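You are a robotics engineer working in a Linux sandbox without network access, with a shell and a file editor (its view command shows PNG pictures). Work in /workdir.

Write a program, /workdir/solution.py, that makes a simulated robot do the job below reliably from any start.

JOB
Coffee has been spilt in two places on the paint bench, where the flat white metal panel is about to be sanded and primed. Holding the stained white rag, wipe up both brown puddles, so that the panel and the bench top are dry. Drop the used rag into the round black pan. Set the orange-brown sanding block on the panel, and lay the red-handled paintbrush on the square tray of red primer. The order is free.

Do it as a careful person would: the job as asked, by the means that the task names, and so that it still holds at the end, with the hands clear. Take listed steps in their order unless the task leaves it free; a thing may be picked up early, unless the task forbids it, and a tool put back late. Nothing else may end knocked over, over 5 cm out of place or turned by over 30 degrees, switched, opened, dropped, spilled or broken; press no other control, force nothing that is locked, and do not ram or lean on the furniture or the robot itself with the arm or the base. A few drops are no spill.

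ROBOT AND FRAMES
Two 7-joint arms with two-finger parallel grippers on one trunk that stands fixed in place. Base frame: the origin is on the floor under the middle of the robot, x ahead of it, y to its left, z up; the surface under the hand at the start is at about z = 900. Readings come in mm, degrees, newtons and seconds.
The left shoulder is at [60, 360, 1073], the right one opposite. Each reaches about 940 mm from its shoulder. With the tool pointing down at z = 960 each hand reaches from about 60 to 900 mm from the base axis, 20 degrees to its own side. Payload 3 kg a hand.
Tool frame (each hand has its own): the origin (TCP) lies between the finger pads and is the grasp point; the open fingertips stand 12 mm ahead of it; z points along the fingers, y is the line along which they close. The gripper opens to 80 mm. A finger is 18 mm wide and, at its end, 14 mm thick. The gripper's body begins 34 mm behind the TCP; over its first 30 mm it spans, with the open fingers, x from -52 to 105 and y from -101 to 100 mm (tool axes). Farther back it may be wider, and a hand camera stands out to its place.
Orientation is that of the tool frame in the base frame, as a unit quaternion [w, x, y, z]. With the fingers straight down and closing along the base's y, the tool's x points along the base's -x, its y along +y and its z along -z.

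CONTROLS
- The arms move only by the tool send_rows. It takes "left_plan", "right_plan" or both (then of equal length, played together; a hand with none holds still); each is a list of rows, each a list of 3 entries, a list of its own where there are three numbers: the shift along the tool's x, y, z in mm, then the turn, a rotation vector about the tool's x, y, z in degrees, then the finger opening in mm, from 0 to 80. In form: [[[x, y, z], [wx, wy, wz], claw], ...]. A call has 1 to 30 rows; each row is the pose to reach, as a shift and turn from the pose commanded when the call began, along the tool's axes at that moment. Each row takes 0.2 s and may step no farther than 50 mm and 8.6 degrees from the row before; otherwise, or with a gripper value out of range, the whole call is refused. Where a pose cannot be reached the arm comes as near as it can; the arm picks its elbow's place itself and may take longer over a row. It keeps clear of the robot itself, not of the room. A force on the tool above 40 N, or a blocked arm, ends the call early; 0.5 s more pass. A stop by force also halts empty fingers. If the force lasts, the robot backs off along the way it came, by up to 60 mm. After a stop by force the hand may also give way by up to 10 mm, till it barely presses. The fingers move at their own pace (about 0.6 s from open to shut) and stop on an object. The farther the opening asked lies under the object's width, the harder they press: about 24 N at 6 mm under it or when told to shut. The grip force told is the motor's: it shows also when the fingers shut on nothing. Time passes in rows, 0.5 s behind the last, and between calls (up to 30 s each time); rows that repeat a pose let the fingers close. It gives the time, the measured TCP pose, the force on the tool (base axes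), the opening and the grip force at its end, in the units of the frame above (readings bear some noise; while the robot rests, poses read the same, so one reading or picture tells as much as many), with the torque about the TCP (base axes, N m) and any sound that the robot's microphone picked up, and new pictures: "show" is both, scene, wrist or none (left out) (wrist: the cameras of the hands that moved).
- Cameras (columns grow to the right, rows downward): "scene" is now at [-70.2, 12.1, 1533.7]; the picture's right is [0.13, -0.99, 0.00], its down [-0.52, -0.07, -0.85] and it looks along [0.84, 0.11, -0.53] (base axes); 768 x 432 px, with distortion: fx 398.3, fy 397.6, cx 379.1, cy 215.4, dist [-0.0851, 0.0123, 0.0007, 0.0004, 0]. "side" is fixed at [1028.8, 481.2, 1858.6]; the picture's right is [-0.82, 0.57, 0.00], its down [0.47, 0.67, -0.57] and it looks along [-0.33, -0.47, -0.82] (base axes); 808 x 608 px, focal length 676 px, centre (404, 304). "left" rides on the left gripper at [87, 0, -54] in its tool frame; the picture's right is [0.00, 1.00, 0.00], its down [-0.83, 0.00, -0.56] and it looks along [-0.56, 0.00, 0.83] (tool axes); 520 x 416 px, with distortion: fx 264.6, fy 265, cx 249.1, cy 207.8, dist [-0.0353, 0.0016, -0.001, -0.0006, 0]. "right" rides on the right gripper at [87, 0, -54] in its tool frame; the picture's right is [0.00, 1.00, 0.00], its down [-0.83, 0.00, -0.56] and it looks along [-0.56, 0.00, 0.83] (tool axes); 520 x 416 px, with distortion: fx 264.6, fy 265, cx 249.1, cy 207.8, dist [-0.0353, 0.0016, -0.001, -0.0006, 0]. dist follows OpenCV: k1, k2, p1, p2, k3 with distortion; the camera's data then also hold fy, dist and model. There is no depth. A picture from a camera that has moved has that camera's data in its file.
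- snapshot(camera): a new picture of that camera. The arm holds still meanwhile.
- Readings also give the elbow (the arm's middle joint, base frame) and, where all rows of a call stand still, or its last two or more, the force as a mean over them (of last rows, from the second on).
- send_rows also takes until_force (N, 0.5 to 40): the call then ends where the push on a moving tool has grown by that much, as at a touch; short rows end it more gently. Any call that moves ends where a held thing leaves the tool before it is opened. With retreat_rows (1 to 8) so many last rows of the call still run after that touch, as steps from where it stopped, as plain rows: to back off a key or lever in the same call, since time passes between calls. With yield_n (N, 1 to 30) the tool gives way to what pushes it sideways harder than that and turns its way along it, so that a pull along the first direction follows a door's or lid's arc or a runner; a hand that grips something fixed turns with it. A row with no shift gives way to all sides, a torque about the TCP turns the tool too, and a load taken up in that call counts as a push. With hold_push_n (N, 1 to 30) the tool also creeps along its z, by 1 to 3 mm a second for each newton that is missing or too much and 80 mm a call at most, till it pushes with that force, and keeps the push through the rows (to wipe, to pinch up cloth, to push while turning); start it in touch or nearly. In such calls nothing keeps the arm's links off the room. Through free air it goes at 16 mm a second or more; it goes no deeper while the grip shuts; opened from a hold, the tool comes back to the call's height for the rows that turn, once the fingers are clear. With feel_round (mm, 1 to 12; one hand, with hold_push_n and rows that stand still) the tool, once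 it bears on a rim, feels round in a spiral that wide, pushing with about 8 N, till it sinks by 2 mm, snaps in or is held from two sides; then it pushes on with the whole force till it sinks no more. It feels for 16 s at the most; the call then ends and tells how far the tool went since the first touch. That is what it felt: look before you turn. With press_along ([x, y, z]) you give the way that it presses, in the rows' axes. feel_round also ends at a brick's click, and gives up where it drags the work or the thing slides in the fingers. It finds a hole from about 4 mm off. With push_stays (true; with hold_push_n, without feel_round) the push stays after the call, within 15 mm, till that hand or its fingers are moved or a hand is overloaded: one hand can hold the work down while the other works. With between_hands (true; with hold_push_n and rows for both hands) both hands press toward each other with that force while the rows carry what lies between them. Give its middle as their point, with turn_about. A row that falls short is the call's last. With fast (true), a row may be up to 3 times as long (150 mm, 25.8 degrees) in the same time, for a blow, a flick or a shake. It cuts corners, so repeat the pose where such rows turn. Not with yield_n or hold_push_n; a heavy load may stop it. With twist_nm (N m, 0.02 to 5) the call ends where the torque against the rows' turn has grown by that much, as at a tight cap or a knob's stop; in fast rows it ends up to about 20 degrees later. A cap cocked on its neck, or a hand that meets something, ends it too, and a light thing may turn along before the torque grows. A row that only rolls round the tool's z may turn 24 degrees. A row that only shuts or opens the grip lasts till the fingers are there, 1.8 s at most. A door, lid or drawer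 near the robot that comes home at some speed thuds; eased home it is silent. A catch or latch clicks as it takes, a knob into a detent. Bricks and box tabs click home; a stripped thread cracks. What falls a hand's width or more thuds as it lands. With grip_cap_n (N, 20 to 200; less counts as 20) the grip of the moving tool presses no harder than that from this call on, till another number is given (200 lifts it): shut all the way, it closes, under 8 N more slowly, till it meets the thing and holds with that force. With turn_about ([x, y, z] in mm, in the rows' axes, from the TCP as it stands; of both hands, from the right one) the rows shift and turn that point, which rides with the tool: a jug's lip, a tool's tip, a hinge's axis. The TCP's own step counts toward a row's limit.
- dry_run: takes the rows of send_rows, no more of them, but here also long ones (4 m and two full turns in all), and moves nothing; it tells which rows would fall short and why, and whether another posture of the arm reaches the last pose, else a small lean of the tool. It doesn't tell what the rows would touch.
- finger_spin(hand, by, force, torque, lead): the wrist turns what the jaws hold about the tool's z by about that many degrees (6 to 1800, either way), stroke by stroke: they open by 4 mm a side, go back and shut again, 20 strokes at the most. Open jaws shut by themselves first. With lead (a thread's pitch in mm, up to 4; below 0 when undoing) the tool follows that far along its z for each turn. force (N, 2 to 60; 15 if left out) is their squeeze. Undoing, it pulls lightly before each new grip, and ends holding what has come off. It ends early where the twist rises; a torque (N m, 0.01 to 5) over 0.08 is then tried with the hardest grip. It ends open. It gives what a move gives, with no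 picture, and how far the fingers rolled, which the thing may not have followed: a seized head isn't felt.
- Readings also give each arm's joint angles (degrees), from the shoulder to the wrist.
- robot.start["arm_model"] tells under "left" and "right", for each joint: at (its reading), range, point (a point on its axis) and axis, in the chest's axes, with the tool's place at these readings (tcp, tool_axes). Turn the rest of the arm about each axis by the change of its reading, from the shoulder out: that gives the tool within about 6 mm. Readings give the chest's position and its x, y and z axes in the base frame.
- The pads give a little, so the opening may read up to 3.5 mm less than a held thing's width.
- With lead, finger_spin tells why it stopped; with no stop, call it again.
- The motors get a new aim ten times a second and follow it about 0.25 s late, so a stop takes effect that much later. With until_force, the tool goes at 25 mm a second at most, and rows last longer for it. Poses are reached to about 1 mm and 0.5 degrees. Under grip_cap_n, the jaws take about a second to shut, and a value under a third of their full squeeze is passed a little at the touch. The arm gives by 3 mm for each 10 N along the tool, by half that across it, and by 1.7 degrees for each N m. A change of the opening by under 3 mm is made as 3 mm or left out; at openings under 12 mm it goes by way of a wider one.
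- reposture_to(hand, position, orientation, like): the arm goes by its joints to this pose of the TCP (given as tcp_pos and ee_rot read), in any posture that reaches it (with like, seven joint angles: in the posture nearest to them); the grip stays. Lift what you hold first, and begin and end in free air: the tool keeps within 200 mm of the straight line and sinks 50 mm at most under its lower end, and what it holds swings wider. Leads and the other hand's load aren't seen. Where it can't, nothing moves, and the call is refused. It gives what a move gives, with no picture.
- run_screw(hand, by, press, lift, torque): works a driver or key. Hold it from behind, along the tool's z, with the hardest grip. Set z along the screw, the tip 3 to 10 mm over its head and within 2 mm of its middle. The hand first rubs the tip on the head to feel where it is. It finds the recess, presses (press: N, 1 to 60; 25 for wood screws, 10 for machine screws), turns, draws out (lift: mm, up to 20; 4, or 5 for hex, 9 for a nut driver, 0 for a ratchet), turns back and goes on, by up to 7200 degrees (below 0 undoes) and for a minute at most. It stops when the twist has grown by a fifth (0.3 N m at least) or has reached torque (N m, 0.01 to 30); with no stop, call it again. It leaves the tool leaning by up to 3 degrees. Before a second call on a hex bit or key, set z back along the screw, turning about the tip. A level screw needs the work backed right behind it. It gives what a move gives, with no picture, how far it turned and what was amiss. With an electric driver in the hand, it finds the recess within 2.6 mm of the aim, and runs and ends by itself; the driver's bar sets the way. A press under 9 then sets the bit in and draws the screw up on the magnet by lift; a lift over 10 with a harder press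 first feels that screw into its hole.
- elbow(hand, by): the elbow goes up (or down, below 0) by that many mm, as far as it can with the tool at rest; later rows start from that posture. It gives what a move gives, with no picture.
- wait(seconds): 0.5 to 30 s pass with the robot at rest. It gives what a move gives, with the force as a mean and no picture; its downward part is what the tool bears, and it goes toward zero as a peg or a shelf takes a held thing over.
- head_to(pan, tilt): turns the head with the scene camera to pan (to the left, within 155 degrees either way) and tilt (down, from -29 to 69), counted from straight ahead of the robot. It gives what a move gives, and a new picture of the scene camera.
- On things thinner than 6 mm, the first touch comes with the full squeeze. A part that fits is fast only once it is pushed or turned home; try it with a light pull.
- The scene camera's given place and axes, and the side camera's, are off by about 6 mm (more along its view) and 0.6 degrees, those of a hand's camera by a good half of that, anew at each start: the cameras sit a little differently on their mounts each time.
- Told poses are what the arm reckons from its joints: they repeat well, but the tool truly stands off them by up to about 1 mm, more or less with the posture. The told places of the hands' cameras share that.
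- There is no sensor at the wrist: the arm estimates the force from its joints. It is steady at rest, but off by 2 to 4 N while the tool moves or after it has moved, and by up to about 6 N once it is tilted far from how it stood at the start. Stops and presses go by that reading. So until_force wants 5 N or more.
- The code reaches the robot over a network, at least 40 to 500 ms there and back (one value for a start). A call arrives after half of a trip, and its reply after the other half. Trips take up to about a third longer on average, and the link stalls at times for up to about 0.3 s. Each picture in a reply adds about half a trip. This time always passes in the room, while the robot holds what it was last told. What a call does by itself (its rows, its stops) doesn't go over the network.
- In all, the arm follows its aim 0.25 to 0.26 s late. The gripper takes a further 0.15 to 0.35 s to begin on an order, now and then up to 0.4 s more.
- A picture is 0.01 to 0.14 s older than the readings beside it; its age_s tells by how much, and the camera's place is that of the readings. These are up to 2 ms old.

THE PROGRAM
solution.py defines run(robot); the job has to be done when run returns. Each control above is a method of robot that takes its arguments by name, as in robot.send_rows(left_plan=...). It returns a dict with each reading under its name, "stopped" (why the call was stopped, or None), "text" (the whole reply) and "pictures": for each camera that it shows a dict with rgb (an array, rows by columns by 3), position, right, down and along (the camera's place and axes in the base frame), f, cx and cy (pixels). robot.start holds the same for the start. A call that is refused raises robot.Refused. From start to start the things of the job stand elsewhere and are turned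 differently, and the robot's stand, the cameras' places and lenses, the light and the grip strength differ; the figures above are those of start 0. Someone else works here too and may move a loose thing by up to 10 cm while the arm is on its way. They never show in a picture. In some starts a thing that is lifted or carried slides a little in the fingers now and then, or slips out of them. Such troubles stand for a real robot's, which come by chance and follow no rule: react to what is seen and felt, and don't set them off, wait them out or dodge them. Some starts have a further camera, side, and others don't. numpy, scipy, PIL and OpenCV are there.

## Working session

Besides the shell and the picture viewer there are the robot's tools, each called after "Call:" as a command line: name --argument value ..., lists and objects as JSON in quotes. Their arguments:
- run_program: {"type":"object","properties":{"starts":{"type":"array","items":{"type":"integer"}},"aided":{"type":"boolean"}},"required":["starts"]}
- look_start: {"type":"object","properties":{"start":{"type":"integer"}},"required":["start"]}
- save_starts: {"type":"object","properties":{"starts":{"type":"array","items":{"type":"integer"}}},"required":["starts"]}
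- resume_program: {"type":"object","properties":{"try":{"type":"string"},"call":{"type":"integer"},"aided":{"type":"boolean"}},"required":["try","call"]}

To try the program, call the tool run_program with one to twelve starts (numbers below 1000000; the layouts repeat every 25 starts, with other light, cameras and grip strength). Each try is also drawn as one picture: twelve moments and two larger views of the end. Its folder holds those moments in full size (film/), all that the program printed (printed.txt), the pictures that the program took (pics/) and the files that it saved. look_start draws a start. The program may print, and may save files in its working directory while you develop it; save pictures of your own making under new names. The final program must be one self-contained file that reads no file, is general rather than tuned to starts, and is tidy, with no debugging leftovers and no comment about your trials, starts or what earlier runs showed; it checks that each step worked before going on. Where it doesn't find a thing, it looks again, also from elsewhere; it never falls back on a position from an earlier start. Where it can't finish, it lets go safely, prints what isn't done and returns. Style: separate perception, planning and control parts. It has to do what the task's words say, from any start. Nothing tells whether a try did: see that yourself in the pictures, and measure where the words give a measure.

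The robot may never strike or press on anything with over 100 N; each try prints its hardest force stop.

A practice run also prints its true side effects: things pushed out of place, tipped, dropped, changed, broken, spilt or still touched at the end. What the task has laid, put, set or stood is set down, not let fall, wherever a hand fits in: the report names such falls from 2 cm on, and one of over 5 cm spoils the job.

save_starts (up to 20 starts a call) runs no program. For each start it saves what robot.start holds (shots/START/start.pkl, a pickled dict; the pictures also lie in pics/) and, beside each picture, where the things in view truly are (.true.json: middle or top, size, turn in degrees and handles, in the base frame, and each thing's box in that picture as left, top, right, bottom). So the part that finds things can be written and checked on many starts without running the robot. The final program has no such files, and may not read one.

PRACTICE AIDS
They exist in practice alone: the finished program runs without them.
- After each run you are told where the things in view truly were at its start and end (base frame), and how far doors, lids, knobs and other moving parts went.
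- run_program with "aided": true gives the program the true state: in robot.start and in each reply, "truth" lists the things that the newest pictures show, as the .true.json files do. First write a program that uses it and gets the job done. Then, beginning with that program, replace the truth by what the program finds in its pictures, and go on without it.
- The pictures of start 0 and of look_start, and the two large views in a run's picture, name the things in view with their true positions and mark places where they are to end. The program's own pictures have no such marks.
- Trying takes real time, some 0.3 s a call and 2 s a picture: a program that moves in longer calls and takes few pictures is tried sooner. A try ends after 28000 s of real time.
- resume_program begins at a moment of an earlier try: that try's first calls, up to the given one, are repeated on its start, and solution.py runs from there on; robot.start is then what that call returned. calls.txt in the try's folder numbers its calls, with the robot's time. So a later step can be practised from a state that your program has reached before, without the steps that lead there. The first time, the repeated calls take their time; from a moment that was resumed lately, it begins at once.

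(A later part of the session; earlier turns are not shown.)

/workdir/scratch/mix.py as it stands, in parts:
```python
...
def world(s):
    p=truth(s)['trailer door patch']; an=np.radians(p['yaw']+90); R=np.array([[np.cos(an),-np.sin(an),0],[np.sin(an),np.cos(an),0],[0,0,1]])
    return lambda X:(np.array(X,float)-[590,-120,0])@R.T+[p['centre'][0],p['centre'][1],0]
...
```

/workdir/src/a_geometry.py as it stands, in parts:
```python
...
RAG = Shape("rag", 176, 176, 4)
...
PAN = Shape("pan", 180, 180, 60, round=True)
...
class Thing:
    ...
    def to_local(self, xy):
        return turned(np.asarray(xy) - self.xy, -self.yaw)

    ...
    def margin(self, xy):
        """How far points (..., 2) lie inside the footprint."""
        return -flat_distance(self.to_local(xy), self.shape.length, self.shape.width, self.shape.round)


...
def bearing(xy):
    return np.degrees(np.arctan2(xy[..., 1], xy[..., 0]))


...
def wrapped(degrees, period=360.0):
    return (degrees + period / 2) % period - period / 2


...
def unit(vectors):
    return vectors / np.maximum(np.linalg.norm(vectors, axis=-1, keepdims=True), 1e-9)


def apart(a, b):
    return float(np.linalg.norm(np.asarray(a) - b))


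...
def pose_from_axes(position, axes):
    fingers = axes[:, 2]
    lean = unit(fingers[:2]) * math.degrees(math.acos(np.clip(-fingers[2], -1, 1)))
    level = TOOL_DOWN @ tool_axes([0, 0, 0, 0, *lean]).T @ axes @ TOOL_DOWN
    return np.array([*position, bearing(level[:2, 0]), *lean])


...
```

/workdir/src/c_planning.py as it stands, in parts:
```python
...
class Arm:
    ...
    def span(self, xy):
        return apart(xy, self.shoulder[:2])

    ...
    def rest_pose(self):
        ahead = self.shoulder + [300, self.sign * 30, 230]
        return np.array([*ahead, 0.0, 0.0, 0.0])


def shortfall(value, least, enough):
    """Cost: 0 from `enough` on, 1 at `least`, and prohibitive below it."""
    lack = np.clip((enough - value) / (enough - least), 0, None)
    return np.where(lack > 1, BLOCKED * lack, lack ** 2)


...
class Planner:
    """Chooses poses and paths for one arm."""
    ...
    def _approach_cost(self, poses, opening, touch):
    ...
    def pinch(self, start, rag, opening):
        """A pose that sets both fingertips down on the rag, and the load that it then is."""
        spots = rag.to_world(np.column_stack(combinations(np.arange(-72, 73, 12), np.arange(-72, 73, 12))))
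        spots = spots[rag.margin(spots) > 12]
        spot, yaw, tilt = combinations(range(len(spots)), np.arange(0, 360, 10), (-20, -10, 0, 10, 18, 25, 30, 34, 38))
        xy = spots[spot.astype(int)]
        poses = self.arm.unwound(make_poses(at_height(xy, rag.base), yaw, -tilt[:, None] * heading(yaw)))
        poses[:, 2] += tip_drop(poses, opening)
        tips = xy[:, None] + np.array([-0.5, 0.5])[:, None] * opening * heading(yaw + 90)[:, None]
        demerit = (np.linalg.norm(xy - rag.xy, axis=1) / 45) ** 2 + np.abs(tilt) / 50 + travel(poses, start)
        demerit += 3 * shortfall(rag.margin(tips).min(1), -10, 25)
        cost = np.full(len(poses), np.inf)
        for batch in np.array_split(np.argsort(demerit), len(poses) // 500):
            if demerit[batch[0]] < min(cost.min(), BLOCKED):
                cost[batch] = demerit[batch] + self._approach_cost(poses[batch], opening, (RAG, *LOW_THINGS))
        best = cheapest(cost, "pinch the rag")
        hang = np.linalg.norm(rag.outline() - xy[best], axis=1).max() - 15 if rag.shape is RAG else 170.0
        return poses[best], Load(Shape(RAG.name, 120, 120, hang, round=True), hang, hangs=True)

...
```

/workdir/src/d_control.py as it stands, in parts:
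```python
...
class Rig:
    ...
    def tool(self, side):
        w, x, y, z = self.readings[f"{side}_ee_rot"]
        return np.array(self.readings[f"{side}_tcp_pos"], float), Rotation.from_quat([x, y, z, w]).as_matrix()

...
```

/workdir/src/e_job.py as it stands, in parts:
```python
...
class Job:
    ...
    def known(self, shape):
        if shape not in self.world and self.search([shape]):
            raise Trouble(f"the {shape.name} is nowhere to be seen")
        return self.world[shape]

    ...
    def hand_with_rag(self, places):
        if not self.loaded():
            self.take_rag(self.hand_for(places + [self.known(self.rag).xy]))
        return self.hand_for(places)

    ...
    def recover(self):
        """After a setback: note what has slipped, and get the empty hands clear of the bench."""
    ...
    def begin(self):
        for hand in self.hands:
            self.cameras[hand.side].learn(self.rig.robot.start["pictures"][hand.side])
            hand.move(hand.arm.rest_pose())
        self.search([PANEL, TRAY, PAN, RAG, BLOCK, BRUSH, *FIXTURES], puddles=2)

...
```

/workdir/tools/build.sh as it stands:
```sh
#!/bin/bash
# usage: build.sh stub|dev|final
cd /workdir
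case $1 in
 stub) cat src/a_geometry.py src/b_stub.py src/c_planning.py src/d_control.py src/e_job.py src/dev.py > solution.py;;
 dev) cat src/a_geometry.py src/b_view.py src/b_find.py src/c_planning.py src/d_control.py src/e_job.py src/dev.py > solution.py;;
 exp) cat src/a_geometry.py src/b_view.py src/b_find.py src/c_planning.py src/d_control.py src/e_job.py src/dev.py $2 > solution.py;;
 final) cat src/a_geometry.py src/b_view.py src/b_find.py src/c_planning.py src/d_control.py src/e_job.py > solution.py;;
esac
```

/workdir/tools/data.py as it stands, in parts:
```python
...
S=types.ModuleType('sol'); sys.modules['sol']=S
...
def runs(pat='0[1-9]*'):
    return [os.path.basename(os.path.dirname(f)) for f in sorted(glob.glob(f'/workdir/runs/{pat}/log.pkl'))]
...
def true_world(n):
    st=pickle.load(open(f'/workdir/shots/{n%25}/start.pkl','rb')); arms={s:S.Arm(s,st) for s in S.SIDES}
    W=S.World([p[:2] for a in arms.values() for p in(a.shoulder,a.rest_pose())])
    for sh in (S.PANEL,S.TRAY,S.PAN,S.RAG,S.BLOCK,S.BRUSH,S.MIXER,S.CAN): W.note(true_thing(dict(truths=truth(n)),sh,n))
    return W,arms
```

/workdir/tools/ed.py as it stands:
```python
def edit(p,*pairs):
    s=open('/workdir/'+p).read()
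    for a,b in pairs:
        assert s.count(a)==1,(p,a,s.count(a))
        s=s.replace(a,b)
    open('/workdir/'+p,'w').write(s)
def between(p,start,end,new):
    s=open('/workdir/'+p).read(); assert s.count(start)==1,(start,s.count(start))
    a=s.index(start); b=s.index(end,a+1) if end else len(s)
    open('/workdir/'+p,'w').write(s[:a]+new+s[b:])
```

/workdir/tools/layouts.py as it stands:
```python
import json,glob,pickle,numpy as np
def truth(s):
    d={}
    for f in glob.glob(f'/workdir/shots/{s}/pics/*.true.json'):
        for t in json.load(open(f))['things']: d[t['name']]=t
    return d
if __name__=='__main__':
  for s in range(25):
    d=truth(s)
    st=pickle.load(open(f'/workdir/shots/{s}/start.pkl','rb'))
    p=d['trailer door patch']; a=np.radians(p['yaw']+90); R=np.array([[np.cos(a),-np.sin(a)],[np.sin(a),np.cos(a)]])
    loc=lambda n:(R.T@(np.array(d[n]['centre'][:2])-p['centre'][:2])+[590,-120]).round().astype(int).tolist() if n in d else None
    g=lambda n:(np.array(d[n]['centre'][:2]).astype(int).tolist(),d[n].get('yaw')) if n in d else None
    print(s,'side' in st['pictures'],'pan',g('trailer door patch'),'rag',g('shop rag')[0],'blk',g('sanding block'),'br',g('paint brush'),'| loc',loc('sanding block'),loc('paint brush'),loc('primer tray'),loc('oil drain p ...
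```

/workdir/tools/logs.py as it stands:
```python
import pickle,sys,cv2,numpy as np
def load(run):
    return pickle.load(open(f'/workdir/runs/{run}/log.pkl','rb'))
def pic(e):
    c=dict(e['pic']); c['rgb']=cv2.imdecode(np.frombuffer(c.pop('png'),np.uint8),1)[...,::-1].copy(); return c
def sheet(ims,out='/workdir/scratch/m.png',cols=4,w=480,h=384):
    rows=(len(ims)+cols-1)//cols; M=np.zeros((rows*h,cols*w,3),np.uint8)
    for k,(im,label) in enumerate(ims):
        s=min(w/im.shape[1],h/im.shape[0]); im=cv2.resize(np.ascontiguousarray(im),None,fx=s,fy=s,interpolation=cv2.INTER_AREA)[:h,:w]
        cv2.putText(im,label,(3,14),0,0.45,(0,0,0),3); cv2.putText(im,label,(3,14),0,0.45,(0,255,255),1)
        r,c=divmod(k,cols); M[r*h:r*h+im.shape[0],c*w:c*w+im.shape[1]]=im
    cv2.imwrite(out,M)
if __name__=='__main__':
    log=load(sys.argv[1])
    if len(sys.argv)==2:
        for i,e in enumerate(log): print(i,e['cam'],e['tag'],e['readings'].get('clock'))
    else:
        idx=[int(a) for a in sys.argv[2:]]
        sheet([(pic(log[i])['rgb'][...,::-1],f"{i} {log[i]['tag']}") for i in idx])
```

Call:
run_program --starts '[55,59,63,1015,1007,1020,1012,1019]' --aided true

```text
start 55: the program ran to its end; ended at 465 s after 193 calls; force stops 0; side effects: none; picture: runs/024_start55/film.png
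truly, at the start (base frame, mm): shop rag middle [756.0, -263.0, 901.0], its own corners [[734.0, -139.0, 901.0], [634.0, -285.0, 901.0], [779.0, -381.0, 903.0], [878.0, -243.0, 901.0]], 100% lying open; oil drain pan middle [573.0, -163.0, 930.0], turned 45.0 degrees; sanding block middle [895.0, 375.0, 915.0], turned -116.0 degrees; trailer door patch middle [580.0, 99.0, 906.0], turned -135.0 degrees; paint brush middle [716.0, 397.0, 908.0], turned -143.0 degrees; primer tray middle [877.0, 226.0, 908.0], turned 45.0 degrees
truly, at the end (base frame, mm): shop rag middle [560.0, -133.0, 926.0], its own corners [[556.0, -100.0, 905.0], [537.0, -131.0, 919.0], [608.0, -124.0, 920.0], [555.0, -115.0, 905.0]], 23% lying open; oil drain pan middle [573.0, -163.0, 930.0], turned 45.0 degrees; sanding block middle [583.0, 96.0, 927.0], turned -134.0 degrees; trailer door patch middle [580.0, 99.0, 906.0], turned -135.0 degrees; paint brush middle [884.0, 226.0, 923.0], turned -165.0 degrees; primer tray middle [877.0, 226.0, 908.0], turned 45.0 degrees
truly, parts that move: spray gun trigger turns from 0 (shut) to 22 (open) degrees: -0 at the start, -0 to -0 on the way, -0 at the end; paint mixer timer dial turns from 0 (shut) to 180 (open) degrees: 0 at the start, 0 to 0 on the way, 0 at the end; paint mixer lid turns from 0 (shut) to 100 (open) degrees: -0 at the start, -0 to -0 on the way, -0 at the end; paint bench buckle drawer slides from 0 (shut) to 359 (open) mm: 0 at the start, 0 to 0 on the way, 0 at the end
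budget {'rag': np.int64(21), 'sanding block': np.int64(9), 'paintbrush': np.int64(14)}
  [DROP] rag 67.3 [ 724.6 -262.9 1169.3  179.9    0.1   -0. ]
Setback: the rag is not in the fingers
  [moved] None run_errands/put/pick_up/approach:paintbrush paint brush [716. 397. 908.] [687. 343. 908.]
  [DROP] paintbrush 299.5 [ 769.6  241.2  956.7 -165.    14.5    3.5]
Setback: the paintbrush is not in the fingers
  [moved] None run_errands/put/pick_up/locate:tray paint brush [687. 343. 908.] [729. 234. 920.]
  [changed] paintbrush 322.6
  [DROP] sanding block 387.6 [ 791.9  342.9  953.2 -127.3   18.2   23.6]
Setback: the sanding block is not in the fingers
  [moved] None run_errands/put/pick_up/locate:panel sanding block [895. 375. 915.] [801. 361. 915.]
UNDONE [] 465.1

start 59: the program ran to its end; ended at 460 s after 190 calls; force stops 0; side effects: none; picture: runs/024_start59/film.png
truly, at the start (base frame, mm): shop rag middle [721.0, -298.0, 901.0], its own corners [[698.0, -175.0, 901.0], [599.0, -320.0, 901.0], [743.0, -417.0, 903.0], [843.0, -278.0, 901.0]], 100% lying open; oil drain pan middle [537.0, -198.0, 930.0], turned 45.0 degrees; sanding block middle [926.0, 493.0, 915.0], turned 28.0 degrees; trailer door patch middle [544.0, 64.0, 906.0], turned -135.0 degrees; paint brush middle [689.0, 295.0, 908.0], turned -67.0 degrees; primer tray middle [841.0, 191.0, 908.0], turned 45.0 degrees
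truly, at the end (base frame, mm): shop rag middle [536.0, -194.0, 918.0], its own corners [[502.0, -214.0, 905.0], [593.0, -239.0, 905.0], [579.0, -158.0, 905.0], [502.0, -232.0, 905.0]], 38% lying open; oil drain pan middle [537.0, -198.0, 930.0], turned 45.0 degrees; sanding block middle [549.0, 59.0, 927.0], turned 45.0 degrees; trailer door patch middle [544.0, 64.0, 906.0], turned -135.0 degrees; paint brush middle [851.0, 193.0, 923.0], turned -166.0 degrees; primer tray middle [841.0, 191.0, 908.0], turned 45.0 degrees
truly, parts that move: spray gun trigger turns from 0 (shut) to 22 (open) degrees: -0 at the start, -0 to -0 on the way, -0 at the end; paint mixer lid turns from 0 (shut) to 100 (open) degrees: -0 at the start, -0 to -0 on the way, -0 at the end; paint mixer timer dial turns from 0 (shut) to 180 (open) degrees: 0 at the start, 0 to 0 on the way, 0 at the end; paint bench disc drawer slides from 0 (shut) to 359 (open) mm: 0 at the start, 0 to 0 on the way, 0 at the end; paint bench buckle drawer slides from 0 (shut) to 359 (open) mm: 0 at the start, 0 to 0 on the way, 0 at the end
budget {'rag': np.int64(150), 'sanding block': np.int64(13), 'paintbrush': np.int64(18)}
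  [DROP] rag 93.1 [509.8  51.3 933.2 189.9  -0.1  -0.4]
Setback: the rag is not in the fingers
  [DROP] paintbrush 306.5 [ 779.8  324.   949.5 -152.1    5.9    2.9]
Setback: the paintbrush is not in the fingers
  [moved] None run_errands/put/pick_up/locate:tray paint brush [689. 295. 908.] [797. 330. 908.]
  [DROP] sanding block 380.6 [ 733.7  352.3  951.1 -134.6   21.2   21.2]
Setback: the sanding block is not in the fingers
  [moved] None run_errands/put/pick_up/locate:panel sanding block [926. 493. 915.] [751. 371. 915.]
UNDONE [] 459.9

start 63: the program ran to its end; ended at 632 s after 241 calls; force stops 0; side effects: none; picture: runs/024_start63/film.png
truly, at the start (base frame, mm): shop rag middle [721.0, -227.0, 901.0], its own corners [[698.0, -104.0, 901.0], [599.0, -250.0, 901.0], [743.0, -346.0, 903.0], [843.0, -207.0, 901.0]], 100% lying open; oil drain pan middle [537.0, -127.0, 930.0], turned 45.0 degrees; sanding block middle [902.0, 500.0, 915.0], turned -145.0 degrees; trailer door patch middle [544.0, 134.0, 906.0], turned -135.0 degrees; paint brush middle [708.0, 329.0, 908.0], turned -140.0 degrees; primer tray middle [841.0, 262.0, 908.0], turned 45.0 degrees
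truly, at the end (base frame, mm): shop rag middle [528.0, -119.0, 919.0], its own corners [[524.0, -155.0, 907.0], [526.0, -161.0, 905.0], [526.0, -109.0, 905.0], [513.0, -48.0, 905.0]], 27% lying open; oil drain pan middle [537.0, -127.0, 930.0], turned 45.0 degrees; sanding block middle [554.0, 131.0, 927.0], turned -132.0 degrees; trailer door patch middle [553.0, 130.0, 906.0], turned -132.0 degrees; paint brush middle [847.0, 268.0, 922.0], turned -134.0 degrees; primer tray middle [841.0, 262.0, 908.0], turned 45.0 degrees
truly, parts that move: spray gun trigger turns from 0 (shut) to 22 (open) degrees: -0 at the start, -0 to -0 on the way, -0 at the end; paint mixer lid turns from 0 (shut) to 100 (open) degrees: -0 at the start, -0 to -0 on the way, -0 at the end; paint mixer timer dial turns from 0 (shut) to 180 (open) degrees: 0 at the start, 0 to 0 on the way, 0 at the end; paint bench buckle drawer slides from 0 (shut) to 359 (open) mm: 0 at the start, 0 to 0 on the way, 0 at the end
budget {'rag': np.int64(36), 'sanding block': np.int64(16), 'paintbrush': np.int64(12)}
  [DROP] rag 75.9 [ 530.8  -15.1 1112.3  194.5    7.6    7.6]
Setback: the rag is not in the fingers
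  [moved] None run_errands/put/pick_up/approach:paintbrush paint brush [708. 329. 908.] [762. 361. 908.]
  [changed] paintbrush 317.1
  [stop] 344.1 stopped in row 4 (left hand): the held thing left the tool; the commanded pose is now the measured one
Setback: the paintbrush is not in the fingers
  [DROP] paintbrush 378.4 [ 751.9  330.4  948.  -138.8    5.5    5.1]
Setback: the paintbrush is not in the fingers
  [moved] None run_errands/put/pick_up/locate:panel paint brush [760. 360. 908.] [738. 388. 908.]
  [stop] 422.0 stopped in row 8 (left hand): the held thing left the tool; the commanded pose is now the measured one
  [DROP] sanding block 424.2 [713.1 382.4 959.4  38.   11.9   9.1]
Setback: the sanding block is not in the fingers
  [moved] None run_errands/put/pick_up/locate:panel sanding block [902. 500. 915.] [773. 448. 922.]
Setback: the fingers met something on their way down to the sanding block
  [stop] 544.9 stopped in row 5 (left hand): the held thing left the tool; the commanded pose is now the measured one
Setback: the sanding block is not in the fingers
UNDONE [] 631.8

start 1015: the program ran to its end; ended at 570 s after 227 calls; force stops 0; side effects: none; picture: runs/024_start1015/film.png
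truly, at the start (base frame, mm): shop rag middle [756.0, -263.0, 901.0], its own corners [[734.0, -139.0, 901.0], [634.0, -285.0, 901.0], [779.0, -381.0, 903.0], [878.0, -243.0, 901.0]], 100% lying open; oil drain pan middle [573.0, -163.0, 930.0], turned 45.0 degrees; sanding block middle [926.0, 529.0, 915.0], turned 179.0 degrees; trailer door patch middle [580.0, 99.0, 906.0], turned -135.0 degrees; paint brush middle [725.0, 327.0, 908.0], turned -157.0 degrees; primer tray middle [877.0, 226.0, 908.0], turned 45.0 degrees
truly, at the end (base frame, mm): shop rag middle [605.0, -136.0, 921.0], its own corners [[564.0, -171.0, 905.0], [631.0, -126.0, 905.0], [573.0, -79.0, 912.0], [565.0, -93.0, 916.0]], 26% lying open; oil drain pan middle [573.0, -163.0, 930.0], turned 45.0 degrees; sanding block middle [579.0, 101.0, 927.0], turned -135.0 degrees; trailer door patch middle [580.0, 99.0, 906.0], turned -135.0 degrees; paint brush middle [880.0, 228.0, 923.0], turned -165.0 degrees; primer tray middle [877.0, 226.0, 908.0], turned 45.0 degrees
truly, parts that move: spray gun trigger turns from 0 (shut) to 22 (open) degrees: -0 at the start, -0 to -0 on the way, -0 at the end; paint mixer lid turns from 0 (shut) to 100 (open) degrees: -0 at the start, -0 to -0 on the way, -0 at the end; paint mixer timer dial turns from 0 (shut) to 180 (open) degrees: 0 at the start, 0 to 0 on the way, 0 at the end; paint bench disc drawer slides from 0 (shut) to 359 (open) mm: 0 at the start, 0 to 0 on the way, 0 at the end; paint bench buckle drawer slides from 0 (shut) to 359 (open) mm: 0 at the start, 0 to 0 on the way, 0 at the end
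budget {'rag': np.int64(326), 'sanding block': np.int64(23), 'paintbrush': np.int64(21)}
  [stop] 57.7 stopped in row 4 (right hand): the held thing left the tool; the commanded pose is now the measured one
Setback: the rag is not in the fingers
  [stop] 93.2 stopped in row 4 (right hand): the held thing left the tool; the commanded pose is now the measured one
Setback: the rag is not in the fingers
  [DROP] rag 220.8 [782.4  -7.1 922.5 192.2  26.6  14.2]
Setback: the rag is not in the fingers
  [changed] sanding block 454.3
  [DROP] sanding block 488.1 [638.6 172.9 954.6  29.9  19.7  11.3]
Setback: the sanding block is not in the fingers
  [moved] None run_errands/put/pick_up/locate:panel sanding block [926. 529. 915.] [660. 239. 922.]
UNDONE [] 569.7

start 1007: the program ran to its end; ended at 485 s after 199 calls; force stops 0; side effects: none; picture: runs/024_start1007/film.png
truly, at the start (base frame, mm): shop rag middle [770.0, 249.0, 901.0], its own corners [[667.0, 320.0, 901.0], [700.0, 147.0, 901.0], [870.0, 181.0, 903.0], [842.0, 349.0, 901.0]], 100% lying open; oil drain pan middle [570.0, 190.0, 930.0], turned 90.0 degrees; sanding block middle [511.0, 898.0, 915.0], turned 95.0 degrees; trailer door patch middle [390.0, 380.0, 906.0], turned -90.0 degrees; paint brush middle [339.0, 579.0, 908.0], turned -173.0 degrees; primer tray middle [510.0, 680.0, 908.0], turned 90.0 degrees
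truly, at the end (base frame, mm): shop rag middle [585.0, 200.0, 926.0], its own corners [[610.0, 226.0, 916.0], [564.0, 190.0, 905.0], [591.0, 205.0, 905.0], [616.0, 177.0, 905.0]], 23% lying open; oil drain pan middle [570.0, 190.0, 930.0], turned 90.0 degrees; sanding block middle [390.0, 384.0, 927.0], turned 60.0 degrees; trailer door patch middle [390.0, 380.0, 906.0], turned -90.0 degrees; paint brush middle [510.0, 680.0, 923.0], turned -90.0 degrees; primer tray middle [510.0, 680.0, 908.0], turned 90.0 degrees
truly, parts that move: spray gun trigger turns from 0 (shut) to 22 (open) degrees: -0 at the start, -0 to -0 on the way, -0 at the end; paint mixer lid turns from 0 (shut) to 100 (open) degrees: -0 at the start, -0 to -0 on the way, -0 at the end; paint mixer timer dial turns from 0 (shut) to 180 (open) degrees: 0 at the start, 0 to 0 on the way, 0 at the end; paint bench disc drawer slides from 0 (shut) to 359 (open) mm: 0 at the start, 0 to 0 on the way, 0 at the end; paint bench buckle drawer slides from 0 (shut) to 359 (open) mm: 0 at the start, 0 to 0 on the way, 0 at the end
budget {'rag': np.int64(5), 'sanding block': np.int64(8), 'paintbrush': np.int64(21)}
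  [DROP] rag 74.7 [769.4 254.3 936.2 -59.8  -0.2  -0.3]
Setback: the rag is not in the fingers
  [DROP] paintbrush 289.8 [403.4 680.7 954.2  89.3  -0.3  -7.2]
Setback: the paintbrush is not in the fingers
  [moved] None run_errands/put/pick_up/locate:tray paint brush [339. 579. 908.] [407. 702. 908.]
  [moved] None run_errands/put/pick_up/locate:sanding block sanding block [511. 898. 915.] [456. 897. 915.]
  [DROP] sanding block 414.1 [412.1 837.9 948.5 -76.1  -3.5  14.3]
Setback: the sanding block is not in the fingers
  [moved] None run_errands/put/pick_up/locate:panel sanding block [456. 897. 915.] [411. 841. 915.]
UNDONE [] 484.8

start 1020: the program ran to its end; ended at 484 s after 192 calls; force stops 0; side effects: none; picture: runs/024_start1020/film.png
truly, at the start (base frame, mm): shop rag middle [685.0, -333.0, 901.0], its own corners [[663.0, -210.0, 901.0], [563.0, -356.0, 901.0], [708.0, -452.0, 903.0], [807.0, -313.0, 901.0]], 100% lying open; oil drain pan middle [502.0, -233.0, 930.0], turned 45.0 degrees; sanding block middle [961.0, 261.0, 915.0], turned -107.0 degrees; trailer door patch middle [509.0, 28.0, 906.0], turned -135.0 degrees; paint brush middle [675.0, 239.0, 908.0], turned -167.0 degrees; primer tray middle [806.0, 156.0, 908.0], turned 45.0 degrees
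truly, at the end (base frame, mm): shop rag middle [523.0, -231.0, 923.0], its own corners [[532.0, -241.0, 909.0], [581.0, -225.0, 905.0], [493.0, -220.0, 905.0], [493.0, -275.0, 909.0]], 31% lying open; oil drain pan middle [502.0, -233.0, 930.0], turned 45.0 degrees; sanding block middle [509.0, 26.0, 927.0], turned -135.0 degrees; trailer door patch middle [509.0, 28.0, 906.0], turned -135.0 degrees; paint brush middle [803.0, 152.0, 924.0], turned -151.0 degrees; primer tray middle [806.0, 156.0, 908.0], turned 45.0 degrees
truly, parts that move: spray gun trigger turns from 0 (shut) to 22 (open) degrees: -0 at the start, -0 to -0 on the way, -0 at the end; paint mixer lid turns from 0 (shut) to 100 (open) degrees: -0 at the start, -0 to -0 on the way, -0 at the end; paint mixer timer dial turns from 0 (shut) to 180 (open) degrees: 0 at the start, 0 to 0 on the way, 0 at the end; paint bench disc drawer slides from 0 (shut) to 359 (open) mm: 0 at the start, 0 to 0 on the way, 0 at the end; paint bench buckle drawer slides from 0 (shut) to 359 (open) mm: 0 at the start, 0 to 0 on the way, 0 at the end
budget {'rag': np.int64(5), 'sanding block': np.int64(18), 'paintbrush': np.int64(15)}
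  [DROP] rag 53.1 [ 692.2 -334.8  944.1  -10.1    0.3   -0. ]
Setback: the rag is not in the fingers
  [DROP] paintbrush 290.6 [ 776.6  192.2  957.8 -166.2    0.     0. ]
Setback: the paintbrush is not in the fingers
  [moved] None run_errands/put/pick_up/locate:tray paint brush [675. 239. 908.] [805. 189. 923.]
  [moved] None run_errands/put/pick_up/locate:sanding block sanding block [961. 261. 915.] [890. 357. 915.]
  [DROP] sanding block 412.0 [ 622.2  206.8  953.1 -133.3   10.5   10.9]
Setback: the sanding block is not in the fingers
  [moved] None run_errands/put/pick_up/locate:panel sanding block [890. 357. 915.] [646. 234. 915.]
UNDONE [] 484.0

start 1012: the program ran to its end; ended at 561 s after 197 calls; force stops 0; side effects: none; picture: runs/024_start1012/film.png
truly, at the start (base frame, mm): shop rag middle [756.0, -333.0, 901.0], its own corners [[734.0, -210.0, 901.0], [634.0, -356.0, 901.0], [779.0, -452.0, 903.0], [878.0, -314.0, 901.0]], 100% lying open; oil drain pan middle [573.0, -233.0, 930.0], turned 45.0 degrees; sanding block middle [904.0, 485.0, 915.0], turned 94.0 degrees; trailer door patch middle [580.0, 28.0, 906.0], turned -135.0 degrees; paint brush middle [721.0, 237.0, 908.0], turned -89.0 degrees; primer tray middle [877.0, 155.0, 908.0], turned 45.0 degrees
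truly, at the end (base frame, mm): shop rag middle [569.0, -237.0, 919.0], its own corners [[563.0, -193.0, 905.0], [520.0, -241.0, 905.0], [620.0, -249.0, 905.0], [622.0, -263.0, 910.0]], 31% lying open; oil drain pan middle [573.0, -233.0, 930.0], turned 45.0 degrees; sanding block middle [580.0, 29.0, 927.0], turned 45.0 degrees; trailer door patch middle [580.0, 28.0, 906.0], turned -135.0 degrees; paint brush middle [882.0, 155.0, 923.0], turned 179.0 degrees; primer tray middle [877.0, 155.0, 908.0], turned 45.0 degrees
truly, parts that move: spray gun trigger turns from 0 (shut) to 22 (open) degrees: -0 at the start, -0 to -0 on the way, -0 at the end; paint mixer timer dial turns from 0 (shut) to 180 (open) degrees: 0 at the start, 0 to 0 on the way, 0 at the end; paint mixer lid turns from 0 (shut) to 100 (open) degrees: -0 at the start, -0 to -0 on the way, -0 at the end; paint bench buckle drawer slides from 0 (shut) to 359 (open) mm: 0 at the start, 0 to 0 on the way, 0 at the end; paint bench disc drawer slides from 0 (shut) to 359 (open) mm: 0 at the start, 0 to 0 on the way, 0 at the end
budget {'rag': np.int64(328), 'sanding block': np.int64(18), 'paintbrush': np.int64(3)}
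  [DROP] rag 160.1 [840.8 -47.9 922.2 186.9  18.2   7.8]
Setback: the rag is not in the fingers
  [DROP] paintbrush 347.4 [720.9 205.6 945.6 -88.7  -0.2  15.1]
Setback: the paintbrush is not in the fingers
  [moved] None run_errands/put/pick_up/locate:sanding block sanding block [904. 485. 915.] [805. 412. 915.]
  [DROP] sanding block 468.6 [ 729.7  220.6  952.7 -135.     0.    -0.1]
Setback: the sanding block is not in the fingers
  [moved] None run_errands/put/pick_up/locate:panel sanding block [805. 412. 915.] [726. 217. 915.]
UNDONE [] 561.2

start 1019: the program ran to its end; ended at 522 s after 202 calls; force stops 0; side effects: none; picture: runs/024_start1019/film.png
truly, at the start (base frame, mm): shop rag middle [721.0, -369.0, 901.0], its own corners [[698.0, -245.0, 901.0], [599.0, -391.0, 901.0], [743.0, -487.0, 903.0], [843.0, -349.0, 901.0]], 100% lying open; oil drain pan middle [537.0, -269.0, 930.0], turned 45.0 degrees; sanding block middle [810.0, 333.0, 915.0], turned -154.0 degrees; trailer door patch middle [544.0, -7.0, 906.0], turned -135.0 degrees; paint brush middle [682.0, 221.0, 908.0], turned -27.0 degrees; primer tray middle [841.0, 120.0, 908.0], turned 45.0 degrees
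truly, at the end (base frame, mm): shop rag middle [520.0, -253.0, 920.0], its own corners [[513.0, -249.0, 905.0], [462.0, -271.0, 905.0], [500.0, -276.0, 905.0], [576.0, -265.0, 905.0]], 26% lying open; oil drain pan middle [537.0, -269.0, 930.0], turned 45.0 degrees; sanding block middle [554.0, 0.0, 927.0], turned -135.0 degrees; trailer door patch middle [544.0, -7.0, 906.0], turned -135.0 degrees; paint brush middle [847.0, 121.0, 923.0], turned -152.0 degrees; primer tray middle [841.0, 120.0, 908.0], turned 45.0 degrees
truly, parts that move: spray gun trigger turns from 0 (shut) to 22 (open) degrees: -0 at the start, -0 to -0 on the way, -0 at the end; paint mixer lid turns from 0 (shut) to 100 (open) degrees: -0 at the start, -0 to -0 on the way, -0 at the end; paint mixer timer dial turns from 0 (shut) to 180 (open) degrees: 0 at the start, 0 to 0 on the way, 0 at the end; paint bench disc drawer slides from 0 (shut) to 359 (open) mm: 0 at the start, 0 to 0 on the way, 0 at the end; paint bench buckle drawer slides from 0 (shut) to 359 (open) mm: 0 at the start, 0 to 0 on the way, 0 at the end
budget {'rag': np.int64(20), 'sanding block': np.int64(10), 'paintbrush': np.int64(12)}
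  [DROP] rag 63.5 [ 729.5 -366.2 1176.9   49.9    0.2   -0.1]
Setback: the rag is not in the fingers
  [DROP] paintbrush 294.9 [710.4 172.2 948.4 -71.4  -2.8   2.4]
Setback: the paintbrush is not in the fingers
  [moved] None run_errands/put/pick_up/locate:tray paint brush [682. 221. 908.] [696. 190. 913.]
  [stop] 327.2 stopped in row 6 (left hand): the held thing left the tool; the commanded pose is now the measured one
Setback: the paintbrush is not in the fingers
  [DROP] sanding block 360.7 [ 691.3  263.7  950.6 -154.6    0.    -0.1]
Setback: the sanding block is not in the fingers
  [moved] None run_errands/put/pick_up/locate:panel sanding block [810. 333. 915.] [703. 271. 927.]
UNDONE [] 521.9
```

```bash
cd /workdir && cat > scratch/dbg.py <<'E'
import sys,re; sys.path.insert(0,'/workdir/tools')
from data import *
np.set_printoptions(precision=0,suppress=True,linewidth=200)
for run in runs('0[12]*'):
    if int(run[:3])<15: continue
    log=load(run); txt=open(f'runs/{run}/printed.txt').read()
    stops=[float(x) for x in re.findall(r'\[stop\] ([\d.]+) stopped[^\n]*left the tool[^\n]*\nSetback: the rag',txt)]
    for i,e in enumerate(log):
        if e['tag'].endswith('approach:rag') and e['cam']!='scene':
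            r=e['readings']; s=e['cam']; w,x,y,z=r[s+'_ee_rot']; R=Rot.from_quat([x,y,z,w]).as_matrix(); p=S.pose_from_axes(np.array(r[s+'_tcp_pos']),R)
            t=e['truths']['shop rag']; c=np.array(t['own_corners'],float)[:,:2]; tip=p[:2]+14*R[:2,2]
            u=S.unit(c[1]-c[0]); v=S.unit(c[3]-c[0]); d=tip-np.array(t['centre'][:2])
            lost=[round(x-r['clock']) for x in stops if 0<x-r['clock']<32]
            nxt=[n['readings'][s+'_gripper_width'] for n in log[i+1:i+2] if n['loads'][s]]
            ff=[n['readings'][s+'_finger_force'] for n in log[i+1:i+2] if n['loads'][s]]
            print(run,s[0],'open%3d'%t.get('lying_open',t.get('open',-1)) if False else '', 'side',round(S.apart(c[0],c[2])),'uv',np.array([d@u,d@v]),'close dir',round(float(S.wrapped(S.bearing(R[:2,1])-S.bearing(u),180))),'lean',round(float(np.linalg.norm(p[4:]))),'LOST' if lost else '',lost,nxt,ff)
E
python3 scratch/dbg.py
```

```text
015_start51 r  side 246 uv [-31. -71.] close dir -21 lean 34  [] [] []
015_start51 r  side 246 uv [-15. -23.] close dir -21 lean 34  [] [] []
015_start51 r  side 176 uv [-44. -41.] close dir -68 lean 25  [] [] []
015_start51 r  side 169 uv [-13.  -1.] close dir -77 lean 30  [] [4.0] [43.2]
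015_start52 r  side 246 uv [-8.  6.] close dir 24 lean 0  [] [] []
015_start52 r  side 246 uv [-12.  -1.] close dir 24 lean 0  [] [1.6] [41.3]
015_start52 r  side 8 uv [  1. -11.] close dir -43 lean 0  [] [] []
015_start52 r  side 18 uv [ 6. -4.] close dir -39 lean 0  [] [3.6] [40.8]
015_start55 r  side 246 uv [-10.   1.] close dir 34 lean 0 LOST [16] [] []
015_start55 r  side 246 uv [-10.   4.] close dir 34 lean 0 LOST [11] [] []
015_start55 r  side 240 uv [-8.  6.] close dir 29 lean 0  [] [] []
015_start55 r  side 240 uv [-24.   2.] close dir 30 lean 0  [] [] []
015_start55 r  side 63 uv [ 15. -15.] close dir -66 lean 0  [] [] []
015_start55 r  side 65 uv [ 3. -1.] close dir -63 lean 1  [] [3.1] [43.1]
015_start56 r  side 245 uv [-9. -0.] close dir 25 lean 0 LOST [22] [] []
015_start56 r  side 245 uv [-12.  -3.] close dir 24 lean 0 LOST [16] [] []
015_start56 r  side 229 uv [-18.   4.] close dir 6 lean 0  [] [] []
015_start56 r  side 229 uv [-27.   5.] close dir 6 lean 0  [] [2.2] [23.9]
015_start56 r  side 172 uv [-15.  16.] close dir 1 lean 0  [] [] []
015_start56 r  side 171 uv [-15.   8.] close dir 1 lean 0  [] [3.0] [22.4]
015_start60 r  side 246 uv [-43. -75.] close dir -11 lean 30  [] [] []
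015_start60 r  side 246 uv [-22. -71.] close dir -21 lean 34  [] [] []
015_start60 r  side 246 uv [-18. -31.] close dir -21 lean 34  [] [2.2] [33.6]
015_start60 r  side 159 uv [-5. -6.] close dir -15 lean 0  [] [] []
015_start60 r  side 159 uv [-4. -3.] close dir -8 lean 0  [] [4.2] [32.7]
015_start64 r  side 246 uv [-9. -2.] close dir 24 lean 0  [] [] []
015_start64 r  side 246 uv [-11.   7.] close dir 24 lean 0  [] [1.8] [36.4]
015_start64 r  side 53 uv [17. -6.] close dir 83 lean 0  [] [] []
015_start64 r  side 52 uv [15. -5.] close dir 84 lean 0  [] [2.9] [36.3]
016_start51 r  side 246 uv [-14. -25.] close dir -21 lean 34  [] [] []
016_start51 r  side 114 uv [-20.   1.] close dir -10 lean 30  [] [3.1] [43.2]
016_start52 r  side 246 uv [-12.   0.] close dir 24 lean 0 LOST [14] [] []
016_start52 r  side 239 uv [-13.   2.] close dir 20 lean 0  [] [2.1] [41.1]
016_start52 r  side 112 uv [-17.  12.] close dir 48 lean 0  [] [2.2] [40.7]
016_start55 r  side 246 uv [-11.   6.] close dir 34 lean 0 LOST [11] [] []
016_start55 r  side 233 uv [-10.   1.] close dir 29 lean 0  [] [] []
016_start55 r  side 53 uv [-9. 10.] close dir 66 lean 0  [] [3.1] [42.9]
016_start58 r  side 246 uv [-10.   3.] close dir 24 lean 0  [] [1.8] [36.9]
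016_start58 r  side 60 uv [6. 4.] close dir -50 lean 0  [] [2.8] [15.3]
016_start59 r  side 246 uv [-12.   3.] close dir 84 lean 0  [] [2.1] [21.9]
016_start59 r  side 170 uv [-8. -4.] close dir 70 lean 0  [] [3.6] [5.0]
016_start59 r  side 95 uv [-254.  -46.] close dir 79 lean 0  [] [] []
016_start63 r  side 246 uv [-10.   5.] close dir 34 lean 0  [] [2.1] [7.3]
016_start63 l  side 78 uv [-11.   9.] close dir -60 lean 0  [] [] []
023_start1001 r  side 246 uv [-14. -25.] close dir -21 lean 34  [] [2.2] [39.7]
023_start1015 r  side 246 uv [-13.   2.] close dir 34 lean 0 LOST [14] [] []
023_start1015 r  side 235 uv [-12.   4.] close dir 32 lean 0  [] [1.7] [31.5]
023_start1026 r  side 246 uv [-13. -31.] close dir -21 lean 34  [] [2.1] [31.8]
023_start1032 l  side 246 uv [-19.   2.] close dir -11 lean 0  [] [2.2] [39.2]
023_start1048 r  side 246 uv [-25. -31.] close dir -21 lean 34  [] [2.2] [33.2]
023_start1054 r  side 246 uv [-10.   9.] close dir 44 lean 0  [] [2.2] [20.8]
024_start1007 l  side 246 uv [-5.  1.] close dir -71 lean 0  [] [] []
024_start1007 l  side 219 uv [-30.  -6.] close dir -59 lean 0  [] [1.7] [42.5]
024_start1012 r  side 246 uv [-24.   4.] close dir 24 lean 0  [] [2.1] [41.7]
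024_start1012 r  side 100 uv [2. 2.] close dir 31 lean 18  [] [3.0] [42.5]
024_start1015 r  side 246 uv [-12.   4.] close dir 34 lean 0 LOST [14] [] []
024_start1015 r  side 239 uv [-10.   2.] close dir 34 lean 0 LOST [14] [] []
024_start1015 r  side 228 uv [-14.  -4.] close dir 28 lean 0  [] [2.5] [31.6]
024_start1015 l  side 55 uv [ 22. -10.] close dir 64 lean 10  [] [4.8] [20.2]
024_start1019 r  side 246 uv [-6.  5.] close dir 84 lean 0  [] [] []
024_start1019 r  side 170 uv [-46.  17.] close dir 20 lean 0  [] [7.6] [6.0]
024_start1020 r  side 246 uv [-2.  7.] close dir 24 lean 0  [] [] []
024_start1020 r  side 212 uv [-18. -11.] close dir 50 lean 0  [] [2.4] [38.0]
024_start55 r  side 246 uv [-10.   4.] close dir 35 lean 0  [] [] []
024_start55 r  side 132 uv [ 7. -6.] close dir 20 lean 0  [] [3.9] [5.9]
024_start59 r  side 246 uv [-12.   4.] close dir 84 lean 0  [] [2.1] [22.0]
024_start59 r  side 130 uv [4. 1.] close dir 73 lean 0  [] [2.7] [8.7]
024_start63 r  side 246 uv [-10.   4.] close dir 34 lean 0  [] [2.1] [22.7]
024_start63 l  side 129 uv [-15.  15.] close dir 62 lean 10  [] [3.1] [10.4]
```

```bash
cd /workdir && PYTHONPATH=tools python3 - <<'E'
from ed import *
edit('src/c_planning.py',("""        demerit += 3 * shortfall(rag.margin(tips).min(1), -10, 25)
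""","""        demerit += 3 * shortfall(rag.margin(tips).min(1), -10, 25)
        if rag.shape is RAG:
            demerit += (wrapped(yaw - rag.yaw, 90) / 22) ** 2
"""))
E
cat > scratch/dbg.py <<'E'
import sys,re; sys.path.insert(0,'/workdir/tools')
from data import *
np.set_printoptions(precision=0,suppress=True,linewidth=200)
for n in range(25):
    W,arms=true_world(n); rag=W[S.RAG]; a=min(arms.values(),key=lambda a:max(a.span(W[s].xy) for s in(S.RAG,S.PAN,S.PANEL)))
    p,l=S.Planner(a,W).pinch(a.rest_pose(),rag,60.)
    print(n,a.side,rag.to_local(p[:2]),'dir',round(S.wrapped(p[3]+90-rag.yaw,180)),'lean',round(np.linalg.norm(p[4:])),'cost %.2f'%S.Planner(a,W)._approach_cost(p[None],60.,(S.RAG,*S.LOW_THINGS))[0])
E
python3 scratch/dbg.py
cat > src/exp9.py <<'E'


def meddle(job):
    def work():
        job.begin()
        for k in range(3):
            try:
                hand = job.hand_with_rag([p.xy for p in job.world.puddles] + [job.known(PAN).xy])
                print('HELD after', k, 'losses; width', hand.width, hand.pose)
                return
            except Trouble as t:
                print('Setback', t)
                job.recover()
    job.work = work
E
tools/build.sh exp src/exp9.py
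```

```text
0 right [-24. -24.] dir -1 lean 30 cost 1.18
1 right [-24. -24.] dir -1 lean 30 cost 1.19
2 right [-0.  0.] dir -86 lean 0 cost 0.00
3 right [-0.  0.] dir -86 lean 0 cost 0.00
4 right [-0.  0.] dir -86 lean 0 cost 0.00
5 right [-0.  0.] dir -86 lean 0 cost 0.00
6 right [-0.  0.] dir -86 lean 0 cost 0.00
7 left [ 0. 12.] dir -1 lean 0 cost 0.00
8 right [-0.  0.] dir -86 lean 0 cost 0.00
9 right [-0.  0.] dir -86 lean 0 cost 0.00
10 right [-24. -24.] dir -1 lean 30 cost 1.18
11 right [-0.  0.] dir -86 lean 0 cost 0.00
12 right [-0.  0.] dir -86 lean 0 cost 0.00
13 right [-0.  0.] dir -86 lean 0 cost 0.00
14 right [-0.  0.] dir -86 lean 0 cost 0.00
15 right [-0.  0.] dir -86 lean 0 cost 0.00
16 right [-0.  0.] dir -86 lean 0 cost 0.00
17 right [-0. 12.] dir -86 lean 0 cost 0.00
18 right [-0.  0.] dir -86 lean 0 cost 0.00
19 right [-0.  0.] dir -86 lean 0 cost 0.00
20 right [-0.  0.] dir -86 lean 0 cost 0.00
21 right [-0.  0.] dir -86 lean 0 cost 0.00
22 right [-24. -24.] dir -1 lean 30 cost 1.19
23 right [-24. -24.] dir -1 lean 30 cost 1.18
24 right [-0.  0.] dir -86 lean 0 cost 0.00
```

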